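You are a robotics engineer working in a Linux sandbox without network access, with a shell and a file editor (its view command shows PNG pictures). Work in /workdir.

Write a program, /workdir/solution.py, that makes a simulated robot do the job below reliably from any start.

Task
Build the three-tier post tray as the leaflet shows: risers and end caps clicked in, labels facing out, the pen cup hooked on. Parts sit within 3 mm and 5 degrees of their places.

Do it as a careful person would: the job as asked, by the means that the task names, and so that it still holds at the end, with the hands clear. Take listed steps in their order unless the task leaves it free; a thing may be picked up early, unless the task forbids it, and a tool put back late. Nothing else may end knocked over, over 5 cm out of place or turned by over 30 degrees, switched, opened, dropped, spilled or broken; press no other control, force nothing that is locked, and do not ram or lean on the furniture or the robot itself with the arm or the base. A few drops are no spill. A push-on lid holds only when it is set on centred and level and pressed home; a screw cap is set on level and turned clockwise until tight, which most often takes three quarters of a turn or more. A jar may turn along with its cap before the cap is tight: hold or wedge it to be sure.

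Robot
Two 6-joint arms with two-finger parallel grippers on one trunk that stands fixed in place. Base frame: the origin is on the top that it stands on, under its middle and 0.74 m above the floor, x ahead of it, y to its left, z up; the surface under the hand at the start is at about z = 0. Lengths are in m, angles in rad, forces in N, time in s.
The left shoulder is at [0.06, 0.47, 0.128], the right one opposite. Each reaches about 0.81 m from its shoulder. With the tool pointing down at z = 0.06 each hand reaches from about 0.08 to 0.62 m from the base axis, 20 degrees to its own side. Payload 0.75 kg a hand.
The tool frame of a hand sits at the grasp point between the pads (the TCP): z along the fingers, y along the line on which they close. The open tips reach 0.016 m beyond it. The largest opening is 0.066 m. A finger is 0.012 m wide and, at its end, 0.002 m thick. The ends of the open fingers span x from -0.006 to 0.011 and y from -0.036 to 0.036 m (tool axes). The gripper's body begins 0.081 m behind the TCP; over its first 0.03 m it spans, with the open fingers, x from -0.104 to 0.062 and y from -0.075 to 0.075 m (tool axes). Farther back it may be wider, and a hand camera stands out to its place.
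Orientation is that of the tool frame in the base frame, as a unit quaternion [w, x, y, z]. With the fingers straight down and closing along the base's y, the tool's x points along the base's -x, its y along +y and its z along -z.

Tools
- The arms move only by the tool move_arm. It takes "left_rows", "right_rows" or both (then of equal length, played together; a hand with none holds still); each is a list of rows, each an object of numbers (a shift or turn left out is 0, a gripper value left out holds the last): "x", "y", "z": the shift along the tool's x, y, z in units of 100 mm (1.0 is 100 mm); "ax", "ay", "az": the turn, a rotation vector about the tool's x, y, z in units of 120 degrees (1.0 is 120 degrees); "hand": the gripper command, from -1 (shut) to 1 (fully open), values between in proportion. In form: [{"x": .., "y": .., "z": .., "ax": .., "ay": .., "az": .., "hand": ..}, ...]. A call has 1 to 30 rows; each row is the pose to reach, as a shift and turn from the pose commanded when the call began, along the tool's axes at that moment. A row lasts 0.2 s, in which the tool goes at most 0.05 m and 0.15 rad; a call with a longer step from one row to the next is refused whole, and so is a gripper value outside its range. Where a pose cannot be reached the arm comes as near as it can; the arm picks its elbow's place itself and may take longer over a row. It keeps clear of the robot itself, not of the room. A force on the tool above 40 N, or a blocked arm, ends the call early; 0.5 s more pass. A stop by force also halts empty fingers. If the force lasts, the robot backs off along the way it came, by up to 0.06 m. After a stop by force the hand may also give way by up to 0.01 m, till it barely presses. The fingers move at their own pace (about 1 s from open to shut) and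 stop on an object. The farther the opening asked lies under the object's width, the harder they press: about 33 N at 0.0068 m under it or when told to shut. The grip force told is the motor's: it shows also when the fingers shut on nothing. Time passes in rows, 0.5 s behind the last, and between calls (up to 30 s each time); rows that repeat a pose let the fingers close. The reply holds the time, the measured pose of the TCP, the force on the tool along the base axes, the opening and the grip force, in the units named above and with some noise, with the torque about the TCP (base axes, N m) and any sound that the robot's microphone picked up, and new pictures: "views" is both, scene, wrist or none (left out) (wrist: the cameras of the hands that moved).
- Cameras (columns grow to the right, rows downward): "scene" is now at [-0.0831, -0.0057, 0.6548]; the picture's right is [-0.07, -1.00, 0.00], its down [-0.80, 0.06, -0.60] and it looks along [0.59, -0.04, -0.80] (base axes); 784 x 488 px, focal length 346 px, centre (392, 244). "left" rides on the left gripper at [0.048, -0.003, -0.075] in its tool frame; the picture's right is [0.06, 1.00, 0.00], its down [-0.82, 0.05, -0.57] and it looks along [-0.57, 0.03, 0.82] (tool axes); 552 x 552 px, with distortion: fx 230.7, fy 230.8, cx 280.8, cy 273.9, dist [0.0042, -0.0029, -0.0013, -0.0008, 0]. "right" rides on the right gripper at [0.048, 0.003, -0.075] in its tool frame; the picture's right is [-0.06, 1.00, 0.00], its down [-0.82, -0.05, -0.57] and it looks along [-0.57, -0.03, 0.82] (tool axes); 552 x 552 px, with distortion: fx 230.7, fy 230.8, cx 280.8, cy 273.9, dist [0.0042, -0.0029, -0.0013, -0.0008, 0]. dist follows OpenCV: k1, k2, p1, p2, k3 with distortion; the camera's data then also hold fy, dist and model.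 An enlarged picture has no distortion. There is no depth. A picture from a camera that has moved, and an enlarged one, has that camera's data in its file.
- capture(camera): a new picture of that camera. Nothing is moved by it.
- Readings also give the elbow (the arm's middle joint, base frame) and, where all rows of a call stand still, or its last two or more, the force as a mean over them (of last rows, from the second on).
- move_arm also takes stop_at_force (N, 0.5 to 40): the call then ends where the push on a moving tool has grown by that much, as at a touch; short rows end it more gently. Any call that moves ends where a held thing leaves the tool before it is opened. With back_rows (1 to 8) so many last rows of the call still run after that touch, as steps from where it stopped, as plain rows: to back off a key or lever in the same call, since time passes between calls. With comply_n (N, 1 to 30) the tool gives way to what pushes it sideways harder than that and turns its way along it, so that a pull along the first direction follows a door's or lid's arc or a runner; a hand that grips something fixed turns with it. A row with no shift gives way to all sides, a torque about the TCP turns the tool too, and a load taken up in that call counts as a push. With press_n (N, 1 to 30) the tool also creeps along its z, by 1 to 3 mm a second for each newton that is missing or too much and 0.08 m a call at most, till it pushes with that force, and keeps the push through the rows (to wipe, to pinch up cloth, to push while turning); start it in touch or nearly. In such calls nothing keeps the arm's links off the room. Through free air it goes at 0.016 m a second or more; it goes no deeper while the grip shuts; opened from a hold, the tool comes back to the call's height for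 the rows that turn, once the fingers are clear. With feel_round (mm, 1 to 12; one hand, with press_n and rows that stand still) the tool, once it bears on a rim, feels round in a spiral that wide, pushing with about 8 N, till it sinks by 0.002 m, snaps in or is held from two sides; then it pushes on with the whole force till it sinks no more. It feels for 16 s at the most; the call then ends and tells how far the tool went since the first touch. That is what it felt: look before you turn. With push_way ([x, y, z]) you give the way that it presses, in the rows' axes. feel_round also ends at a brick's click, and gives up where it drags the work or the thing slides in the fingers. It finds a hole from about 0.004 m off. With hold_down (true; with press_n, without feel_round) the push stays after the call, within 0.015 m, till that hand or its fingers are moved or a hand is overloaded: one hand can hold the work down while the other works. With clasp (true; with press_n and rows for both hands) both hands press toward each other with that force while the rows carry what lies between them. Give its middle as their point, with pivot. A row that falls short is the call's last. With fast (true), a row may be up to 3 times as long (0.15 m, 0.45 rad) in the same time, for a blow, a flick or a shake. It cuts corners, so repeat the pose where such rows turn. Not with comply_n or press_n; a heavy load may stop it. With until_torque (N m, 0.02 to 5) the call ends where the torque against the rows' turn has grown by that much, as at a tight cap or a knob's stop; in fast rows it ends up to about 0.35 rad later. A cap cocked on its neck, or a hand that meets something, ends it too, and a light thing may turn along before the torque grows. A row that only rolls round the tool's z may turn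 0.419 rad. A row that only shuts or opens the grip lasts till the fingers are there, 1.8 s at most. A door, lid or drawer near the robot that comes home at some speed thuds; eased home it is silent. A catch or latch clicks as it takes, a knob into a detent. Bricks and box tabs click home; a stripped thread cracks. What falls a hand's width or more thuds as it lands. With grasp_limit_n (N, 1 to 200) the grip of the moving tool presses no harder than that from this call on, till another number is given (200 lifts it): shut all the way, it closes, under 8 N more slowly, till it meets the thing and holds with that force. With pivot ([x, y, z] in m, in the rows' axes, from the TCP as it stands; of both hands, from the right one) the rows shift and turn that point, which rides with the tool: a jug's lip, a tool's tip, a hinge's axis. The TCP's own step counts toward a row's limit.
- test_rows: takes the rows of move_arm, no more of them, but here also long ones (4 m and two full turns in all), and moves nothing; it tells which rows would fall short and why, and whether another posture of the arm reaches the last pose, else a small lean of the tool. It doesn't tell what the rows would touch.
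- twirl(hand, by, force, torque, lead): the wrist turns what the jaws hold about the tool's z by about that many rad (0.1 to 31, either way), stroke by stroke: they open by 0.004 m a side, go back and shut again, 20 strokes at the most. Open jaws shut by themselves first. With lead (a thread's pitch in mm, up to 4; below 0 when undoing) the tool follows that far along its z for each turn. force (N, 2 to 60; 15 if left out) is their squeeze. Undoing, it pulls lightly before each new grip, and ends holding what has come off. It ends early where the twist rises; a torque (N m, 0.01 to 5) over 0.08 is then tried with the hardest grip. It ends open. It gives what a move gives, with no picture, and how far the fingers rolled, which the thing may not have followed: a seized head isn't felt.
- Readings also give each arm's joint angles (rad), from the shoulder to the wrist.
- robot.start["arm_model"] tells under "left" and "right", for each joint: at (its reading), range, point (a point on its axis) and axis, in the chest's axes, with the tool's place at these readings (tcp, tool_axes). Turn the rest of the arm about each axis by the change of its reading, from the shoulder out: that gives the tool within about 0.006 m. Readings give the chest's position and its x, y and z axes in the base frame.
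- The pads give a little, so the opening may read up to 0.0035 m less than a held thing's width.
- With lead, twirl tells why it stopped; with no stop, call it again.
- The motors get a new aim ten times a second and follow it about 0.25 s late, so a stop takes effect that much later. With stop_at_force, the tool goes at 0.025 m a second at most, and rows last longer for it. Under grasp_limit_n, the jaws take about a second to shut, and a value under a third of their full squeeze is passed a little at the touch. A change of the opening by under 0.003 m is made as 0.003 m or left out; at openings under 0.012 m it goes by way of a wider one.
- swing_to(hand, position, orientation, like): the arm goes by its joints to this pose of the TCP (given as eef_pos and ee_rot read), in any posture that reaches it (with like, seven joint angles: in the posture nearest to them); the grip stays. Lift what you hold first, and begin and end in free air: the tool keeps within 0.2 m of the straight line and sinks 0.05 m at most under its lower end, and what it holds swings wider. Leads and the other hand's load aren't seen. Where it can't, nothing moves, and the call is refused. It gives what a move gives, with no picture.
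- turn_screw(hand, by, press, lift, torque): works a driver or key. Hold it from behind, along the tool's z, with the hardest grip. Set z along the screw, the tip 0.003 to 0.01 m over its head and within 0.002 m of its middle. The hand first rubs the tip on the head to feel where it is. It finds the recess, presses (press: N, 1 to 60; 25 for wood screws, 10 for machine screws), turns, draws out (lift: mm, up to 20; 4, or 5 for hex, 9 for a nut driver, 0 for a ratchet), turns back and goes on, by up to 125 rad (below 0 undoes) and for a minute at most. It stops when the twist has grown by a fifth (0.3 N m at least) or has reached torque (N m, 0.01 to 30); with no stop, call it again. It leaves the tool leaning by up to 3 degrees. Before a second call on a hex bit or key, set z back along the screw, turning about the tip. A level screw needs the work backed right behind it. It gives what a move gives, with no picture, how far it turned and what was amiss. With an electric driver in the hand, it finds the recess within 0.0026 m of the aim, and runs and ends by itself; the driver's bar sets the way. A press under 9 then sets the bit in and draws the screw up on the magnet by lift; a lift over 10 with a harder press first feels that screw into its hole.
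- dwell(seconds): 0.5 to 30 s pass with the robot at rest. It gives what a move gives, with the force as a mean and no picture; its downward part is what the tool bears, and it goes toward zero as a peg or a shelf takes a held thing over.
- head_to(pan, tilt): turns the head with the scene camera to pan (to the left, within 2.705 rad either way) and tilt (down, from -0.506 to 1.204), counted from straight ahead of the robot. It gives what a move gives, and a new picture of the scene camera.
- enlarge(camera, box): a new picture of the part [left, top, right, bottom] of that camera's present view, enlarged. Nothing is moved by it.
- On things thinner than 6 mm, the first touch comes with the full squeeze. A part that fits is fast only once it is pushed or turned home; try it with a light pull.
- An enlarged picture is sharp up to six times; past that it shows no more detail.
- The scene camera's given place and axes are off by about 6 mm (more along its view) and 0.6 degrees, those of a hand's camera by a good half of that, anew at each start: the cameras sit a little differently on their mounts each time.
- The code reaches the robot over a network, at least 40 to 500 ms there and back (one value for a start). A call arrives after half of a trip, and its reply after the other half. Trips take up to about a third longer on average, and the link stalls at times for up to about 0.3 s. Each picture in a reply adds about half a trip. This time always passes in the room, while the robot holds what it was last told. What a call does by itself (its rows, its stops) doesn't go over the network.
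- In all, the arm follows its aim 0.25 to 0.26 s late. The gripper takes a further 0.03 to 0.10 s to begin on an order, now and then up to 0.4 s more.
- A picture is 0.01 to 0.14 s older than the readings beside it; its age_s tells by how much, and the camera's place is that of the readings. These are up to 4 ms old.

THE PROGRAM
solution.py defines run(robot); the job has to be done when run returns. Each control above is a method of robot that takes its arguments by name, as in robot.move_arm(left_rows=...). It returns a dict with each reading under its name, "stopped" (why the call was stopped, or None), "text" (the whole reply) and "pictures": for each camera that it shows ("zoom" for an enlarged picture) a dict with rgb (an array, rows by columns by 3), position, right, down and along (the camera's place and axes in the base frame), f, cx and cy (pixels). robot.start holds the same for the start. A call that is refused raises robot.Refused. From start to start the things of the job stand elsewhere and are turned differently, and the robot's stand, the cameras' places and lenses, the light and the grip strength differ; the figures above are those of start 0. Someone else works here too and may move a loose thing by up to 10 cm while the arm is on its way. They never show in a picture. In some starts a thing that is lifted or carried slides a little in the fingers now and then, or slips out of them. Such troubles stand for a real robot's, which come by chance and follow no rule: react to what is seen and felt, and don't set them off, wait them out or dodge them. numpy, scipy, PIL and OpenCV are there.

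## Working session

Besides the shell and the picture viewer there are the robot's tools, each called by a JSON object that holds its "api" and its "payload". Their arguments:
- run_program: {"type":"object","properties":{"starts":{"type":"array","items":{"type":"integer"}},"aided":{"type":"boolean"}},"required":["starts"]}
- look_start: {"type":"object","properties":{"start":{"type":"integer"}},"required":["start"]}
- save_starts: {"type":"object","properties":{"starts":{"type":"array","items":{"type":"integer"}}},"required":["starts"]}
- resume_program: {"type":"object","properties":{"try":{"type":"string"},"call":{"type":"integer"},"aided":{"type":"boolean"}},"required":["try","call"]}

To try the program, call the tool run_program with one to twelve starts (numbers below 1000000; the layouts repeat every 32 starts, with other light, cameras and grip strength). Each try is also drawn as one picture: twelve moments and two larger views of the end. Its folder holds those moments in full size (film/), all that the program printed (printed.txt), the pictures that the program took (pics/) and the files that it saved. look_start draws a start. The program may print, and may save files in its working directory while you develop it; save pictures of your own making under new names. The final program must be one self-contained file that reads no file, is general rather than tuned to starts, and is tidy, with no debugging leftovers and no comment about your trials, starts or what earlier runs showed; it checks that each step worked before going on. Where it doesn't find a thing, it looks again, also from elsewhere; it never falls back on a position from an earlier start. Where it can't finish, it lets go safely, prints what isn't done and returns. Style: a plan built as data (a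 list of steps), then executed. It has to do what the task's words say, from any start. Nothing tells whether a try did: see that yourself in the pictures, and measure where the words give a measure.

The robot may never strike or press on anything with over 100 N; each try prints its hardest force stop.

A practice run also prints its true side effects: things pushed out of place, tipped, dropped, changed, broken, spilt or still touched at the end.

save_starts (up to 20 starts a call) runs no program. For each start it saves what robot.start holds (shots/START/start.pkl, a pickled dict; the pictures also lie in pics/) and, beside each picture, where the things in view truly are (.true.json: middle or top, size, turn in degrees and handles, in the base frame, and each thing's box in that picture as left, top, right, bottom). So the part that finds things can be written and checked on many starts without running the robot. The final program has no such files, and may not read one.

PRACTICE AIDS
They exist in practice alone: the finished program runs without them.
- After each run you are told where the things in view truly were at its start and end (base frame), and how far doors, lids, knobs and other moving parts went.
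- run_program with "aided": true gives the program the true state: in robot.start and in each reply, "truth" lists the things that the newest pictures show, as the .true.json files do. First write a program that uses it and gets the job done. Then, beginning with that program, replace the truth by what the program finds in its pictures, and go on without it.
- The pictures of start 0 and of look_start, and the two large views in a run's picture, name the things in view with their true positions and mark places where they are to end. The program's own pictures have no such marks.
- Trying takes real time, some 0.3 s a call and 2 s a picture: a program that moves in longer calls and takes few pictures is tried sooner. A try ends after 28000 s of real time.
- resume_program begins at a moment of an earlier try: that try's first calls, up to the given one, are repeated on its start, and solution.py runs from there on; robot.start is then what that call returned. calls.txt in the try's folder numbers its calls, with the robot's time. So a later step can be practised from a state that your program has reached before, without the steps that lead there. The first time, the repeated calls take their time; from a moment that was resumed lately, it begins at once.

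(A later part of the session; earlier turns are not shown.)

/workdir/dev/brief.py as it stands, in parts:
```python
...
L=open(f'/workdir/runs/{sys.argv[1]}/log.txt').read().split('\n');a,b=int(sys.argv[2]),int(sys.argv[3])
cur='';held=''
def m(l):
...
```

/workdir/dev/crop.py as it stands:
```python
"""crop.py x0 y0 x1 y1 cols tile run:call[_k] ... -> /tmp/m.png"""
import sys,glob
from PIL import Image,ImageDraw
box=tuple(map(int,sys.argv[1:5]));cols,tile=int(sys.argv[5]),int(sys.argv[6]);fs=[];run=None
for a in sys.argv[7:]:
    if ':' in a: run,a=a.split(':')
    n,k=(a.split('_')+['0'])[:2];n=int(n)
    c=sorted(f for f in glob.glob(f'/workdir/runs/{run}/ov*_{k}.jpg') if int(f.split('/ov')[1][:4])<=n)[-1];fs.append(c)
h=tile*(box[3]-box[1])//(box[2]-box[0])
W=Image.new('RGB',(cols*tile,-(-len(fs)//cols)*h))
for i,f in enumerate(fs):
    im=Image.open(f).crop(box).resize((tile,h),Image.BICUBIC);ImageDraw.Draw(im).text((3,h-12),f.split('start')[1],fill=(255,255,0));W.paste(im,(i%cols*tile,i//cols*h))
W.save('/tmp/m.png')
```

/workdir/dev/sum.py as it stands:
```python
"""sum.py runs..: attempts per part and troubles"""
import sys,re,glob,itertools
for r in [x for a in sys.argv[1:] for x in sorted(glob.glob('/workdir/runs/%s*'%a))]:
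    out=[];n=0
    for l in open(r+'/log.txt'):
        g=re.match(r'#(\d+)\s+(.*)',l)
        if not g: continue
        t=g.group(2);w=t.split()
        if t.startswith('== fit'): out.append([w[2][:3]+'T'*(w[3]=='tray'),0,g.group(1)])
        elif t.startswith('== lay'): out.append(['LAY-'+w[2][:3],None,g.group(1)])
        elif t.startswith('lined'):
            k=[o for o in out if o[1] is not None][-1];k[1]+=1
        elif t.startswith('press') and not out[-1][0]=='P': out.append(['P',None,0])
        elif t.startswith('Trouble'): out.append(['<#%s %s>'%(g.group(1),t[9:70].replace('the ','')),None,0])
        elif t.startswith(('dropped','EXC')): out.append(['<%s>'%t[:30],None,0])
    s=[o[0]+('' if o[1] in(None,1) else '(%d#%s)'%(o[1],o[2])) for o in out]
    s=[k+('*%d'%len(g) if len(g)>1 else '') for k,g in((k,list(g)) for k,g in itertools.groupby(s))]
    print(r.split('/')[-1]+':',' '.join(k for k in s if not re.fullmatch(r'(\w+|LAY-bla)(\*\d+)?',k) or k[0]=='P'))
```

{"api": "run_program", "payload": {"starts": [44,16,18,19,24,9,13,22]}}

```text
start 44: the program ran to its end; ended at 1084 s after 805 calls; force stops 0; side effects: none; picture: runs/020_start44/film.png
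truly, at the start (base frame, m): black bottom tray middle [0.287, 0.048, 0.018], turned -91.0 degrees; blue middle tray middle [0.37, 0.362, 0.016], turned -93.0 degrees; orange top tray middle [0.457, -0.297, 0.016], turned 167.0 degrees; green label middle [0.11, -0.089, 0.014], turned -31.0 degrees; yellow label middle [0.087, -0.35, 0.014], turned -157.0 degrees; red label middle [0.462, -0.057, 0.014], turned -61.0 degrees; white divider middle [0.208, -0.25, 0.027], turned 0.0 degrees; white divider middle [0.239, -0.25, 0.027], turned 0.0 degrees; grey pen cup middle [0.423, 0.131, 0.035], turned -151.0 degrees; silver riser middle [0.233, 0.473, 0.044], turned -90.0 degrees; silver riser middle [0.233, 0.428, 0.044], turned -90.0 degrees; silver riser middle [0.233, 0.383, 0.044], turned -90.0 degrees; silver riser middle [0.233, 0.338, 0.044], turned -90.0 degrees; silver riser middle [0.233, 0.293, 0.044], turned -90.0 degrees; silver riser middle [0.233, 0.248, 0.044], turned -90.0 degrees; silver riser middle [0.185, 0.473, 0.044], turned -90.0 degrees
truly, at the end (base frame, m): black bottom tray middle [0.264, 0.038, 0.018], turned -24.0 degrees; blue middle tray middle [0.264, 0.038, 0.106], turned -24.0 degrees; orange top tray middle [0.264, 0.039, 0.193], turned -24.0 degrees; green label middle [0.232, -0.034, 0.025], turned -24.0 degrees; yellow label middle [0.233, -0.033, 0.112], turned -24.0 degrees; red label middle [0.23, -0.031, 0.199], turned -24.0 degrees; white divider middle [0.298, 0.025, 0.203], turned -24.0 degrees; white divider middle [0.23, 0.054, 0.203], turned -24.0 degrees; grey pen cup middle [0.433, 0.072, 0.035], turned -157.0 degrees; silver riser middle [0.35, -0.068, 0.15], turned 132.0 degrees; silver riser middle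 [0.128, 0.031, 0.063], turned -136.0 degrees; silver riser middle [0.179, 0.144, 0.063], turned -130.0 degrees; silver riser middle [0.35, -0.069, 0.063], turned 171.0 degrees; silver riser middle [0.127, 0.032, 0.15], turned -174.0 degrees; silver riser middle [0.178, 0.145, 0.15], turned -145.0 degrees; black end cap middle [0.178, 0.146, 0.211], turned 116.0 degrees
Not done: pen cup on the orange tray

start 16: the program ran to its end; ended at 1566 s after 1019 calls; force stops 0; side effects: none; picture: runs/020_start16/film.png
truly, at the start (base frame, m): black bottom tray middle [0.358, -0.053, 0.018], turned -84.0 degrees; blue middle tray middle [0.407, 0.302, 0.016], turned -92.0 degrees; orange top tray middle [0.414, -0.35, 0.016], turned -91.0 degrees; green label middle [0.292, -0.47, 0.019], turned 116.0 degrees; yellow label middle [0.197, -0.435, 0.014], turned -94.0 degrees; red label middle [0.177, -0.223, 0.014], turned 140.0 degrees; white divider middle [0.258, -0.35, 0.027], turned 0.0 degrees; white divider middle [0.289, -0.35, 0.027], turned 0.0 degrees; grey pen cup middle [0.498, -0.111, 0.035], turned 95.0 degrees; silver riser middle [0.283, 0.373, 0.044], turned -90.0 degrees; silver riser middle [0.283, 0.328, 0.044], turned -90.0 degrees; silver riser middle [0.283, 0.283, 0.044], turned -90.0 degrees; silver riser middle [0.283, 0.238, 0.044], turned -90.0 degrees; silver riser middle [0.283, 0.193, 0.044], turned -90.0 degrees; silver riser middle [0.283, 0.148, 0.044], turned -90.0 degrees; silver riser middle [0.235, 0.373, 0.044], turned -90.0 degrees
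truly, at the end (base frame, m): black bottom tray middle [0.263, 0.013, 0.018], turned -15.0 degrees; blue middle tray middle [0.264, 0.014, 0.106], turned -15.0 degrees; orange top tray middle [0.263, 0.014, 0.193], turned -15.0 degrees; green label middle [0.243, -0.063, 0.025], turned -15.0 degrees; yellow label middle [0.244, -0.062, 0.112], turned -15.0 degrees; red label middle [0.242, -0.061, 0.199], turned -15.0 degrees; white divider middle [0.299, 0.004, 0.203], turned 165.0 degrees; white divider middle [0.227, 0.023, 0.203], turned -15.0 degrees; grey pen cup middle [0.39, -0.019, 0.176], turned -15.0 degrees; silver riser middle [0.13, -0.015, 0.15], turned 104.0 degrees; silver riser middle [0.13, -0.015, 0.063], turned 69.0 degrees; silver riser middle [0.161, 0.104, 0.063], turned -119.0 degrees; silver riser middle [0.365, -0.078, 0.063], turned -173.0 degrees; silver riser middle [0.161, 0.105, 0.15], turned 144.0 degrees; black end cap middle [0.162, 0.105, 0.211], turned 150.0 degrees; black end cap middle [0.397, 0.043, 0.211], turned -165.0 degrees
The post tray is built.

start 18: the program ran to its end; ended at 1314 s after 878 calls; force stops 0; side effects: none; picture: runs/020_start18/film.png
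truly, at the start (base frame, m): black bottom tray middle [0.217, -0.022, 0.018], turned -176.0 degrees; blue middle tray middle [0.416, 0.297, 0.016], turned -89.0 degrees; orange top tray middle [0.545, -0.321, 0.016], turned 90.0 degrees; green label middle [0.154, -0.285, 0.014], turned 158.0 degrees; yellow label middle [0.524, -0.141, 0.014], turned -176.0 degrees; red label middle [0.206, -0.179, 0.018], turned -142.0 degrees; white divider middle [0.258, -0.3, 0.027], turned 0.0 degrees; white divider middle [0.289, -0.3, 0.027], turned 0.0 degrees; grey pen cup middle [0.452, 0.052, 0.035], turned -123.0 degrees; silver riser middle [0.283, 0.423, 0.044], turned -90.0 degrees; silver riser middle [0.283, 0.378, 0.044], turned -90.0 degrees; silver riser middle [0.283, 0.333, 0.044], turned -90.0 degrees; silver riser middle [0.283, 0.288, 0.044], turned -90.0 degrees; silver riser middle [0.283, 0.243, 0.044], turned -90.0 degrees; silver riser middle [0.283, 0.198, 0.044], turned -90.0 degrees; silver riser middle [0.235, 0.423, 0.044], turned -90.0 degrees
truly, at the end (base frame, m): black bottom tray middle [0.235, 0.028, 0.018], turned -28.0 degrees; blue middle tray middle [0.236, 0.029, 0.106], turned -28.0 degrees; orange top tray middle [0.237, 0.029, 0.193], turned -28.0 degrees; green label middle [0.199, -0.041, 0.025], turned -28.0 degrees; yellow label middle [0.199, -0.04, 0.112], turned -28.0 degrees; red label middle [0.2, -0.041, 0.199], turned -28.0 degrees; white divider middle [0.269, 0.012, 0.203], turned -28.0 degrees; white divider middle [0.204, 0.046, 0.203], turned -28.0 degrees; grey pen cup middle [0.352, -0.033, 0.176], turned -28.0 degrees; silver riser middle [0.099, 0.032, 0.15], turned 90.0 degrees; silver riser middle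 [0.098, 0.031, 0.063], turned 61.0 degrees; silver riser middle [0.157, 0.141, 0.063], turned 62.0 degrees; silver riser middle [0.372, 0.025, 0.063], turned -163.0 degrees; silver riser middle [0.313, -0.084, 0.063], turned -179.0 degrees; silver riser middle [0.158, 0.141, 0.15], turned 131.0 degrees; silver riser middle [0.314, -0.083, 0.15], turned 137.0 degrees
The post tray is built.

start 19: the program ran to its end; ended at 2008 s after 1536 calls; force stops 0; side effects: none; picture: runs/020_start19/film.png
truly, at the start (base frame, m): black bottom tray middle [0.279, 0.061, 0.018], turned -6.0 degrees; blue middle tray middle [0.406, 0.337, 0.016], turned -84.0 degrees; orange top tray middle [0.514, -0.247, 0.016], turned 16.0 degrees; green label middle [0.196, -0.131, 0.014], turned -96.0 degrees; yellow label middle [0.221, -0.453, 0.004], turned 4.0 degrees; red label middle [0.194, -0.277, 0.014], turned 71.0 degrees; white divider middle [0.258, -0.3, 0.027], turned 0.0 degrees; white divider middle [0.289, -0.3, 0.027], turned 0.0 degrees; grey pen cup middle [0.494, -0.087, 0.035], turned 165.0 degrees; silver riser middle [0.283, 0.423, 0.044], turned -90.0 degrees; silver riser middle [0.283, 0.378, 0.044], turned -90.0 degrees; silver riser middle [0.283, 0.333, 0.044], turned -90.0 degrees; silver riser middle [0.283, 0.288, 0.044], turned -90.0 degrees; silver riser middle [0.283, 0.243, 0.044], turned -90.0 degrees; silver riser middle [0.283, 0.198, 0.044], turned -90.0 degrees; silver riser middle [0.235, 0.423, 0.044], turned -90.0 degrees
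truly, at the end (base frame, m): black bottom tray middle [0.268, 0.03, 0.018], turned -19.0 degrees; blue middle tray middle [0.268, 0.031, 0.106], turned -19.0 degrees; orange top tray middle [0.268, 0.031, 0.193], turned -19.0 degrees; green label middle [0.243, -0.043, 0.025], turned -19.0 degrees; yellow label middle [0.106, -0.2, 0.014], turned -105.0 degrees; red label middle [0.242, -0.042, 0.199], turned -19.0 degrees; white divider middle [0.303, 0.02, 0.203], turned -19.0 degrees; white divider middle [0.233, 0.044, 0.203], turned -19.0 degrees; grey pen cup middle [0.392, -0.009, 0.176], turned -19.0 degrees; silver riser middle [0.363, -0.067, 0.15], turned -52.0 degrees; silver riser middle [0.133, 0.012, 0.063], turned 67.0 degrees; silver riser middle [0.173, 0.129, 0.063], turned 55.0 degrees; silver riser middle [0.404, 0.049, 0.063], turned 176.0 degrees; silver riser middle [0.363, -0.068, 0.063], turned 162.0 degrees; silver riser middle [0.133, 0.012, 0.15], turned 94.0 degrees; silver riser middle [0.173, 0.13, 0.15], turned 128.0 degrees
Not done: yellow label on the blue tray

start 24: the program ran to its end; ended at 1048 s after 874 calls; force stops 0; side effects: none; picture: runs/020_start24/film.png
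truly, at the start (base frame, m): black bottom tray middle [0.302, -0.034, 0.018], turned -93.0 degrees; blue middle tray middle [0.416, 0.264, 0.016], turned -93.0 degrees; orange top tray middle [0.476, -0.424, 0.016], turned 140.0 degrees; green label middle [0.253, -0.226, 0.019], turned -98.0 degrees; yellow label middle [0.172, -0.081, 0.014], turned 94.0 degrees; red label middle [0.292, -0.189, 0.004], turned -129.0 degrees; white divider middle [0.258, -0.35, 0.027], turned 0.0 degrees; white divider middle [0.289, -0.35, 0.027], turned 0.0 degrees; grey pen cup middle [0.46, -0.108, 0.035], turned 159.0 degrees; silver riser middle [0.283, 0.373, 0.044], turned -90.0 degrees; silver riser middle [0.283, 0.328, 0.044], turned -90.0 degrees; silver riser middle [0.283, 0.283, 0.044], turned -90.0 degrees; silver riser middle [0.283, 0.238, 0.044], turned -90.0 degrees; silver riser middle [0.283, 0.193, 0.044], turned -90.0 degrees; silver riser middle [0.283, 0.148, 0.044], turned -90.0 degrees; silver riser middle [0.235, 0.373, 0.044], turned -90.0 degrees
truly, at the end (base frame, m): black bottom tray middle [0.272, 0.008, 0.018], turned -15.0 degrees; blue middle tray middle [0.271, 0.009, 0.106], turned -15.0 degrees; orange top tray middle [0.271, 0.009, 0.193], turned -15.0 degrees; green label middle [0.252, -0.068, 0.025], turned -14.0 degrees; yellow label middle [0.253, -0.067, 0.112], turned -15.0 degrees; red label middle [0.253, -0.067, 0.199], turned -15.0 degrees; white divider middle [0.307, -0.001, 0.203], turned -15.0 degrees; white divider middle [0.235, 0.018, 0.203], turned -15.0 degrees; grey pen cup middle [0.397, -0.024, 0.176], turned -15.0 degrees; silver riser middle [0.373, -0.082, 0.15], turned -30.0 degrees; silver riser middle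 [0.168, 0.099, 0.15], turned 150.0 degrees; silver riser middle [0.138, -0.021, 0.063], turned 89.0 degrees; silver riser middle [0.169, 0.099, 0.063], turned 72.0 degrees; silver riser middle [0.374, -0.083, 0.063], turned -177.0 degrees; silver riser middle [0.137, -0.021, 0.15], turned 135.0 degrees; black end cap middle [0.168, 0.099, 0.211], turned 150.0 degrees
The post tray is built.

start 9: the program ran to its end; ended at 1534 s after 899 calls; force stops 0; side effects: none; picture: runs/020_start9/film.png
truly, at the start (base frame, m): black bottom tray middle [0.32, 0.061, 0.018], turned -89.0 degrees; blue middle tray middle [0.41, 0.398, 0.016], turned -81.0 degrees; orange top tray middle [0.519, -0.292, 0.016], turned 131.0 degrees; green label middle [0.156, -0.368, 0.014], turned -167.0 degrees; yellow label middle [0.161, -0.229, 0.014], turned -97.0 degrees; red label middle [0.187, 0.05, 0.014], turned 32.0 degrees; white divider middle [0.258, -0.25, 0.027], turned 0.0 degrees; white divider middle [0.289, -0.25, 0.027], turned 0.0 degrees; grey pen cup middle [0.46, 0.093, 0.035], turned 26.0 degrees; silver riser middle [0.283, 0.473, 0.044], turned -90.0 degrees; silver riser middle [0.283, 0.428, 0.044], turned -90.0 degrees; silver riser middle [0.283, 0.383, 0.044], turned -90.0 degrees; silver riser middle [0.283, 0.338, 0.044], turned -90.0 degrees; silver riser middle [0.283, 0.293, 0.044], turned -90.0 degrees; silver riser middle [0.283, 0.248, 0.044], turned -90.0 degrees; silver riser middle [0.235, 0.473, 0.044], turned -90.0 degrees
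truly, at the end (base frame, m): black bottom tray middle [0.265, 0.043, 0.018], turned -25.0 degrees; blue middle tray middle [0.265, 0.043, 0.106], turned -25.0 degrees; orange top tray middle [0.264, 0.043, 0.193], turned -25.0 degrees; green label middle [0.232, -0.028, 0.025], turned -25.0 degrees; yellow label middle [0.234, -0.029, 0.112], turned -25.0 degrees; red label middle [0.229, -0.028, 0.199], turned -25.0 degrees; white divider middle [0.298, 0.028, 0.203], turned 155.0 degrees; white divider middle [0.231, 0.058, 0.203], turned 155.0 degrees; grey pen cup middle [0.383, -0.012, 0.176], turned -25.0 degrees; silver riser middle [0.128, 0.038, 0.063], turned -124.0 degrees; silver riser middle [0.18, 0.15, 0.063], turned -136.0 degrees; silver riser middle [0.18, 0.151, 0.15], turned -105.0 degrees; silver riser middle [0.128, 0.038, 0.15], turned -104.0 degrees; black end cap middle [0.128, 0.038, 0.211], turned -56.0 degrees; black end cap middle [0.401, 0.048, 0.211], turned -10.0 degrees; black end cap middle [0.349, -0.065, 0.211], turned -25.0 degrees
The post tray is built.

start 13: the program ran to its end; ended at 2551 s after 2137 calls; force stops 0; side effects: tower cap1 on the floor; picture: runs/020_start13/film.png
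truly, at the start (base frame, m): black bottom tray middle [0.235, 0.091, 0.018], turned 86.0 degrees; blue middle tray middle [0.362, 0.397, 0.016], turned -90.0 degrees; orange top tray middle [0.44, -0.268, 0.016], turned 77.0 degrees; green label middle [0.181, -0.381, 0.014], turned 34.0 degrees; yellow label middle [0.089, -0.297, 0.014], turned 155.0 degrees; red label middle [0.081, -0.188, 0.014], turned 75.0 degrees; white divider middle [0.208, -0.2, 0.027], turned 0.0 degrees; white divider middle [0.239, -0.2, 0.027], turned 0.0 degrees; grey pen cup middle [0.478, -0.054, 0.035], turned 112.0 degrees; silver riser middle [0.233, 0.523, 0.044], turned -90.0 degrees; silver riser middle [0.233, 0.478, 0.044], turned -90.0 degrees; silver riser middle [0.233, 0.433, 0.044], turned -90.0 degrees; silver riser middle [0.233, 0.388, 0.044], turned -90.0 degrees; silver riser middle [0.233, 0.343, 0.044], turned -90.0 degrees; silver riser middle [0.233, 0.298, 0.044], turned -90.0 degrees; silver riser middle [0.185, 0.523, 0.044], turned -90.0 degrees
truly, at the end (base frame, m): black bottom tray middle [0.239, 0.029, 0.018], turned -31.0 degrees; blue middle tray middle [0.342, 0.135, 0.08], turned -20.0 degrees; orange top tray middle [0.37, 0.217, 0.08], turned -20.0 degrees; green label middle [0.198, -0.038, 0.025], turned -31.0 degrees; yellow label middle [0.297, 0.183, 0.004], turned 161.0 degrees; red label middle [0.382, 0.412, 0.006], turned 140.0 degrees; white divider middle [0.461, 0.286, 0.002], turned 2.0 degrees; white divider middle [0.399, 0.312, 0.002], turned -101.0 degrees; grey pen cup middle [0.489, 0.161, 0.063], turned -20.0 degrees; silver riser middle [0.471, 0.136, 0.018], turned 161.0 degrees; silver riser middle [0.471, 0.136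, 0.142], turned 161.0 degrees; silver riser middle [0.102, 0.038, 0.063], turned 28.0 degrees; silver riser middle [0.165, 0.145, 0.063], turned 44.0 degrees; silver riser middle [0.375, 0.02, 0.063], turned -62.0 degrees; silver riser middle [0.312, -0.086, 0.063], turned 134.0 degrees; silver riser middle [0.241, 0.217, 0.018], turned 160.0 degrees
Not done: green label on the black tray; yellow label on the blue tray; red label on the o

start 22: the program ran to its end; ended at 1019 s after 856 calls; force stops 0; side effects: none; picture: runs/020_start22/film.png
truly, at the start (base frame, m): black bottom tray middle [0.342, -0.003, 0.018], turned 180.0 degrees; blue middle tray middle [0.422, 0.289, 0.016], turned -89.0 degrees; orange top tray middle [0.522, -0.363, 0.016], turned -43.0 degrees; green label middle [0.264, -0.221, 0.019], turned -35.0 degrees; yellow label middle [0.178, -0.39, 0.014], turned 118.0 degrees; red label middle [0.314, -0.16, 0.014], turned -149.0 degrees; white divider middle [0.258, -0.35, 0.027], turned 0.0 degrees; white divider middle [0.289, -0.35, 0.027], turned 0.0 degrees; grey pen cup middle [0.424, -0.164, 0.035], turned 27.0 degrees; silver riser middle [0.283, 0.373, 0.044], turned -90.0 degrees; silver riser middle [0.283, 0.328, 0.044], turned -90.0 degrees; silver riser middle [0.283, 0.283, 0.044], turned -90.0 degrees; silver riser middle [0.283, 0.238, 0.044], turned -90.0 degrees; silver riser middle [0.283, 0.193, 0.044], turned -90.0 degrees; silver riser middle [0.283, 0.148, 0.044], turned -90.0 degrees; silver riser middle [0.235, 0.373, 0.044], turned -90.0 degrees
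truly, at the end (base frame, m): black bottom tray middle [0.258, 0.008, 0.018], turned -15.0 degrees; blue middle tray middle [0.258, 0.009, 0.106], turned -15.0 degrees; orange top tray middle [0.257, 0.009, 0.193], turned -15.0 degrees; green label middle [0.237, -0.068, 0.025], turned -15.0 degrees; yellow label middle [0.238, -0.067, 0.112], turned -15.0 degrees; red label middle [0.235, -0.066, 0.199], turned -15.0 degrees; white divider middle [0.294, 0.0, 0.203], turned -15.0 degrees; white divider middle [0.222, 0.02, 0.203], turned -15.0 degrees; grey pen cup middle [0.384, -0.025, 0.176], turned -15.0 degrees; silver riser middle [0.123, -0.019, 0.15], turned 101.0 degrees; silver riser middle [0.124, -0.019, 0.063], turned 89.0 degrees; silver riser middle [0.157, 0.1, 0.063], turned 86.0 degrees; silver riser middle [0.359, -0.084, 0.063], turned -178.0 degrees; silver riser middle [0.156, 0.101, 0.15], turned 128.0 degrees; silver riser middle [0.359, -0.084, 0.15], turned 148.0 degrees; black end cap middle [0.391, 0.037, 0.211], turned -179.0 degrees
The post tray is built.
```

```bash
cd /workdir; python3 dev/sum.py 020 | cut -c1-900; grep -n "SOOT, 0.9" src/d_parts.py | cut -c1-150; ls runs/020_start13/pics | wc -l
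```

```text
020_start13: P LAY-pen end(24#718) <#777 end cap 1 does not go in> <#824 end cap 1 does not go in> <#871 end cap 1 does not go in> <#926 end cap 1 does not go in> <#976 end cap 1 does not go in> <#1027 end cap 1 does not go in> P end(0#1114) <#1125 end cap 1 has slipped out> <dropped end cap 1 0.0> <#1220 no end cap is in sight> <#1279 no end cap is in sight> <#1336 no end cap is in sight> <#1343 no end cap is in sight> <#1350 no end cap is in sight> <#1357 no end cap is in sight> <#1364 no end cap is in sight> <#1386 no hand gets at green label> <#1393 no hand gets at green label> <#1400 no hand gets at green label> <#1407 no hand gets at green label> <#1414 no hand gets at green label> <#1421 no hand gets at green label> <#1428 no hand gets at green label> <#1435 no hand gets at green label> <#1442 no hand gets at green label> <#1449 no hand gets at green label> <#1456 no hand gets at 
020_start16: LAY-end <#85 right arm stopped: stopped in row 4 (right hand): hel> <dropped black tray 0.0> P P P bluT(2#311) P ris(2#461) div(2#602) LAY-end*2 <#903 no room for hand where end cap 4 is to lie> LAY-end <#928 hand does not get to end cap 4> LAY-end
020_start18: <#59 no room for hand where black tray is to lie> <#80 no room for hand where black tray is to lie> <#397 left arm stopped: stopped in row 1 (left hand): held > P ris(2#416) div(2#558) P LAY-end end(2#822)
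020_start19: P bluT(0#252) <#260 left arm stopped: stopped in row 5 (left hand): held > <dropped blue tray 0.0> P P LAY-yel*2 yel(20#487) <#543 yellow label does not go in> <#590 yellow label does not go in> <#633 yellow label does not go in> <#676 yellow label does not go in> <#722 yellow label does not go in> yel(8#735) <#787 yellow label does not go in> <#835 yellow label does not go in> <#837 no room for hand where yellow label goes> yel(8#850) <#901 yellow label does not go in> <#946 yellow label does not go in> yel(8#959) <#1009 yellow label does not go in> <#1055 yellow label does not go in> <#1057 no room for hand where yellow label goes> yel(4#1070) <#1134 yellow label does not go in> oraT(0#1147) <#1158 right arm stopped: stopped in row 6 (right hand): hel> <dropped orange tray 0.0> div(2#1232) LAY-pen end(3#1437) <#1532 no hand gets at yellow label>*14
020_start22: <#49 black tray is not where it was> ris(2#81) P P ris(4#389) yel(0#455) <#472 hand does not get to yellow label> yel(2#478) P end(2#802)
020_start24: LAY-yel P ris(2#285) LAY-red*2 LAY-pen P end(3#716) end(3#808)
020_start44: ris(2#81) ris(2#154) ris(0#194) <#203 riser 3 does not lie in hand as it should> ris(2#319) LAY-yel <#646 no hand gets at pen cup>*14 LAY-end <#805 no hand gets at pen cup>*14
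020_start9: LAY-red P ris(2#188) P ris(2#375) ris(3#412) LAY-pen red(2#851)
40:    shape = Shape().cone(0, 0, (0, 11.9), (10, 10), SOOT, 0.9).cone(0, 0, (11.9, 15.8), (10, 7), SOOT, 0.9)
2848
```

```bash
cd /workdir && python3 dev/brief.py 020_start13 716 780 | cut -c1-190; python3 dev/brief.py 020_start13 1020 1126 | cut -c1-190 | grep -v "^#[0-9]* press"; grep -n "pinpoint" runs/020_start13/log.txt | awk -F'#' '{print $2}' | awk '$1>718 && $1<780 {printf "%s ", $1}'
```

```text
#718 seated 22.2039 0.6758 [-0.0 0.0 -0.4]
#718 == fit end cap 1 left [3.5 0.0 23.2 -0.0 -168.5 -0.0] 0.04 4.3811
#725 grip 0.0185 22.7
#740 [[74.99 0.43] [80.79 0.63]] [4.9 -0.4 -3.3 -0.6 -10.6 -0.1] pre -0.9 -0.6 20.4 pin -0.9 -0.4 18.5 aim 0.0 0.0 | -0.4 0.2 14.5 > 0.4 -0.5 12.6 >> 0.9 0.3 14.8
#750 [[66.09 0.45] [81.52 0.66]] [5.7 -0.4 -4.1 -0.8 -12.1 -0.2] pre -0.4 0.3 18.6 pin -0.5 0.1 16.1 aim -0.6 1.0 | -1.1 1.2 14.8 > -0.5 0.2 13.1 >> 1.5 2.5 14.3
#760 [[71.69 0.44] [93.49 0.6]] [6.3 -0.3 -4.6 -1.0 -12.7 -0.3] pre 0.0 0.9 18.3 pin -0.4 0.5 15.4 aim -0.0 1.9 | -0.1 1.5 15.0 > 0.5 0.9 13.2 >> 1.8 3.0 13.0
#770 [[71.59 0.45] [75.53 0.68]] [5.1 -0.3 -2.8 -1.2 -11.9 -0.3] pre -0.2 -0.5 19.0 pin -0.1 -0.5 17.7 aim -0.4 -0.6 | -0.9 -0.8 14.1 > -0.5 -0.6 13.5 >> 0.3 -0.1 14.3
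#777 Trouble: the end cap 1 does not go in
736 749 759 769 Traceback (most recent call last):
  File "/workdir/dev/brief.py", line 14, in <module>
    elif t.startswith('pinpoint'): held+=' pre %s pin %s'%(pre,s3([float(x) for x in re.findall(r'\[([^\]]*)\]',t)[-1].split()]))
                                                           ^^^
NameError: name 'pre' is not defined. Did you mean: 're'?
```

```bash
cd /workdir && sed -i "s/^cur='';held=''/cur='';held='';pre=''/" dev/brief.py; python3 dev/brief.py 020_start13 1020 1126 | cut -c1-190; grep "^#[0-9]* site" runs/020_start13/log.txt; python3 dev/crop.py 0 0 552 552 4 300 020_start13:734 736 1034 1036 1100 1104 1108 1112
```

```text
#1021  pre  pin -2.2 -2.7 17.2 aim -1.2 -0.1 | -0.9 0.7 13.6 > -0.2 0.4 12.4 >> -0.2 2.0 13.3
#1027 Trouble: the end cap 1 does not go in
#1036 found end cap 1 True [189.3 432.9 16.6 0.3 -0.1 -0.3]
#1036 == fit end cap 1 left [6.8 0.0 22.1 -0.0 -157.1 -0.0] 0.03 7.5736
#1041 t=1421 left hand out of reach, approached as far as the arm can: row 1 (row 1: the arm would meet the robot's 
#1043 t=1423 left hand out of reach, approached as far as the arm can: row 1 (row 1: the arm would meet the robot's 
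#1045 t=1424 left hand out of reach, approached as far as the arm can: row 1 (row 1: the arm would meet the robot's 
#1050 grip 0.0211 23.1
#1064 [[85.23 0.15] [182.76 0.74]] [0.3 -0.3 -1.6 -0.1 -0.5 -0.0] pre -0.8 -0.8 18.1 pin -0.9 -1.0 18.3 aim 0.0 0.0 | -0.1 0.4 12.6 > 0.6 0.2 8.9 >> 0.8 -0.1 4.2
#1083 press 6 [1.2 1.4 -1.7 -0.6 0.0 0.1] [-0.3 -1.0 12.5] 0.0
#1084 press 12 [1.8 1.7 -1.2 -0.6 0.3 0.1] [-0.5 3.1 15.9] 0.0
#1085 press 18 [2.9 3.4 -1.1 -1.1 0.6 0.2] [-0.2 3.3 24.9] 0.0
#1086 press 24 [3.1 3.7 -1.0 -1.2 0.7 0.2] [-1.1 1.2 30.4] 0.0
#1087 press 30 [4.1 5.1 -1.1 -1.6 0.9 0.2] [-2.1 2.1 37.5] 0.0
#1097 press 6 [1.2 1.9 -1.3 -0.6 -0.2 -0.1] [0.2 0.7 10.7] 0.0
#1098 press 12 [2.1 2.8 -1.3 -0.9 0.1 0.0] [0.5 1.1 18.4] 0.0
#1099 press 18 [3.2 2.8 -1.1 -0.8 0.5 0.0] [-1.6 5.5 22.9] 0.0
#1100 press 24 [3.8 3.6 -1.0 -1.0 0.6 -0.0] [-0.3 1.1 29.6] 0.0
#1101 press 30 [4.7 5.5 -0.7 -1.6 1.0 0.5] [-0.3 2.0 35.5] 0.0
#1102 press 36 [22.7 20.7 39.5 -1.0 7.8 -1.2] [4.8 -2.0 0.3] 0.0
#1107 found black tray True [251.7 48.4 3.3 0.8 -0.4 -31.6]
#1114 found end cap 1 True [153.5 32.8 191.0 52.8 -91.4 -90.0]
#1114 == fit end cap 1 left [-11.6 0.0 11.9 0.0 117.0 0.0] 0.04 5.6202
#1121 grip 0.0228 23.1
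#1125 t=1554 heard: thud, thud, thud, thud
#1125 Trouble: the end cap 1 has slipped out
#1125 dropped end cap 1 0.0
#45 site [0.0 15.0 0.0] 0.3095 0.0417
```

View /tmp/m.png

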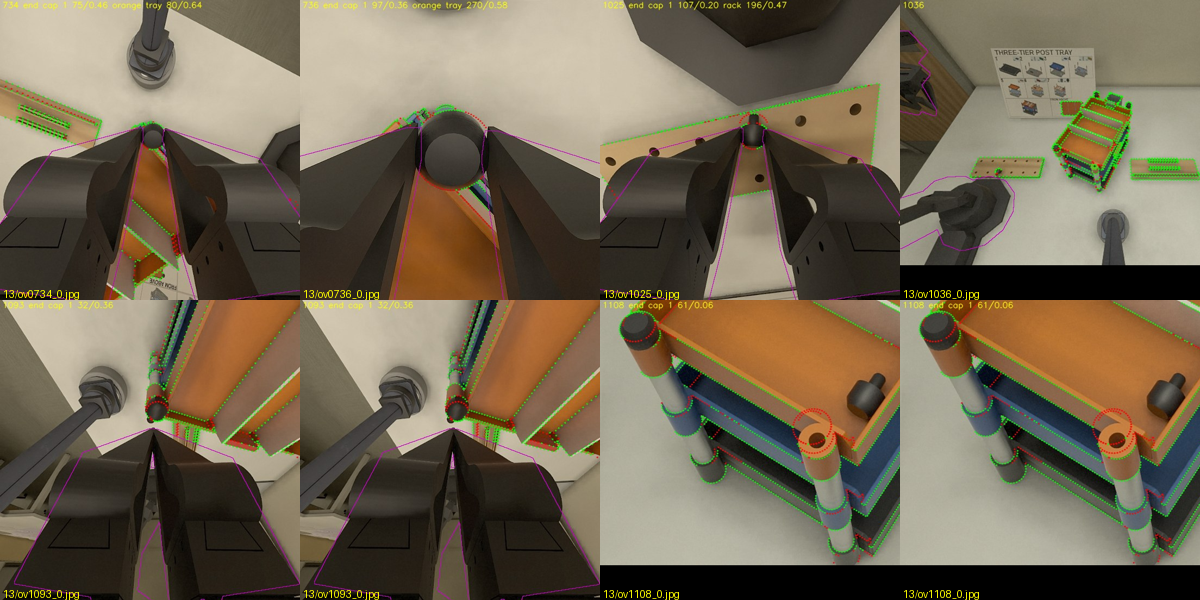

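```bash
cd /workdir && python3 dev/brief.py 020_start19 436 595 | cut -c1-190; grep "^#[0-9]* *pinpoint" runs/020_start19/log.txt | awk -F'#' '{print $2}' | awk '$1>487 && $1<520'; python3 dev/crop.py 0 0 552 552 4 300 020_start19:496 501 503 512
```

```text
#438 press 6 [-0.2 0.0 -2.6 -0.1 -0.3 -0.2] [0.6 -2.7 14.9] 0.0095
#439 press 12 [0.8 -0.1 -2.5 -0.2 0.0 -0.2] [0.7 2.2 21.3] 0.0095
#440 t=617 heard: snap
#440 press 18 [0.8 -0.5 -1.6 -0.2 0.2 -0.0] [-0.3 -2.5 27.1] 0.0095
#445 seated 16.0 0.5816 [0.2 0.0 1.1]
#445 == lay yellow label right [16.5 17.3 14.0 89.8 6.4 6.4] 16.2453 [107.0 -252.1 4.0 29.6 -110.4 -110.4]
#452 grip 0.027 27.0
#461 laid [65.34, 0.57] [108.5 -249.8 6.8 29.6 -109.7 -110.9]
#464 found yellow label True [109.3 -248.7 6.7 29.7 -109.4 -111.3]
#464 == lay yellow label right [0.0 12.5 23.9 96.5 96.5 -46.6] 10.1159 [114.7 -135.0 0.0 -0.0 -0.0 -90.0]
#474 grip 0.0533 27.0
#484 laid [83.82, 0.82] [115.0 -133.9 0.5 -1.0 0.5 -89.7]
#487 found yellow label True [116.1 -134.3 0.5 -0.5 -0.1 -89.9]
#487 == fit yellow label right [0.4 -0.0 25.0 -179.8 0.0 9.0] 0.028 1.0542
#494 grip 0.0075 26.8
#507 [[48.14 0.55] [39.01 0.53]] [0.2 0.1 -2.1 -0.0 -0.5 0.0] pre -0.4 -0.8 19.9 pin -0.7 -0.8 20.1 aim 0.0 0.0 | 0.2 -0.5 17.6 > 0.3 -0.1 15.4 >> 0.6 -0.2 16.8
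#516 [[49.99 0.55] [39.41 0.53]] [0.5 0.1 -3.6 -0.1 -1.4 0.0] pre -1.6 -0.7 21.2 pin -1.8 -0.8 20.1 aim -0.4 0.3 | -0.9 -0.3 15.6 > -0.5 0.8 15.9 >> -0.2 1.4 17.2
#529 [[50.03 0.56] [52.4 0.64]] [0.6 0.1 -4.0 -0.2 -1.6 -0.0] pre -0.7 -2.2 22.9 pin -0.9 -2.2 21.6 aim -0.9 -1.3 | -0.9 -1.6 16.4 > -1.0 -0.4 15.8 >> -0.7 -0.2 17.4
#538 [[44.86 0.59] [41.48 0.53]] [0.7 0.1 -4.3 -0.4 -2.1 -0.0] pre 2.2 0.3 20.9 pin 1.9 0.2 19.6 aim 1.1 -0.8 | 1.6 -0.5 17.1 > 1.1 0.1 16.5 >> 1.6 0.1 17.4
#543 Trouble: the yellow label does not go in
#554 [[44.17 0.57] [42.33 0.51]] [1.0 0.1 -4.3 -0.4 -2.9 -0.1] pre 0.4 1.1 23.3 pin 0.2 1.0 22.1 aim 0.0 0.0 | 0.2 -0.2 18.6 > 0.4 0.5 16.8 >> 0.7 0.5 17.7
#562 [[45.06 0.55] [53.45 0.64]] [1.0 0.0 -4.3 -0.5 -3.0 -0.1] pre -0.6 -2.0 21.5 pin -0.6 -2.0 20.4 aim -0.5 -1.0 | -0.3 -1.6 17.0 > -0.5 -0.9 16.3 >> -0.4 -0.9 17.5
#571 [[44.68 0.56] [46.32 0.61]] [1.0 0.0 -4.3 -0.5 -3.3 -0.1] pre -0.1 -1.1 20.6 pin -0.1 -1.1 19.6 aim -1.2 -0.3 | -1.2 -0.3 16.9 > -0.8 0.6 16.5 >> -0.7 0.6 17.4
#584 [[42.42 0.54] [52.65 0.65]] [1.1 0.0 -4.3 -0.6 -3.8 -0.1] pre 1.5 -1.4 21.6 pin 1.5 -1.4 20.8 aim 1.1 -1.1 | 1.3 -0.7 17.0 > 0.3 -0.2 16.7 >> 0.4 0.8 17.5
#590 Trouble: the yellow label does not go in
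504   pinpoint [[[110.26, 65.6], [18.04, 15.14]], [[0.0, 0.0], [29.39, 28.22]]] [-0.7 -0.8 20.5 -0.7 -0.7 19.8]
514   pinpoint [[[110.15, 63.11], [17.03, 14.85]], [[0.0, 0.0], [25.03, 24.28]]] [-1.8 -0.7 20.2 -1.8 -0.8 20.0]
```

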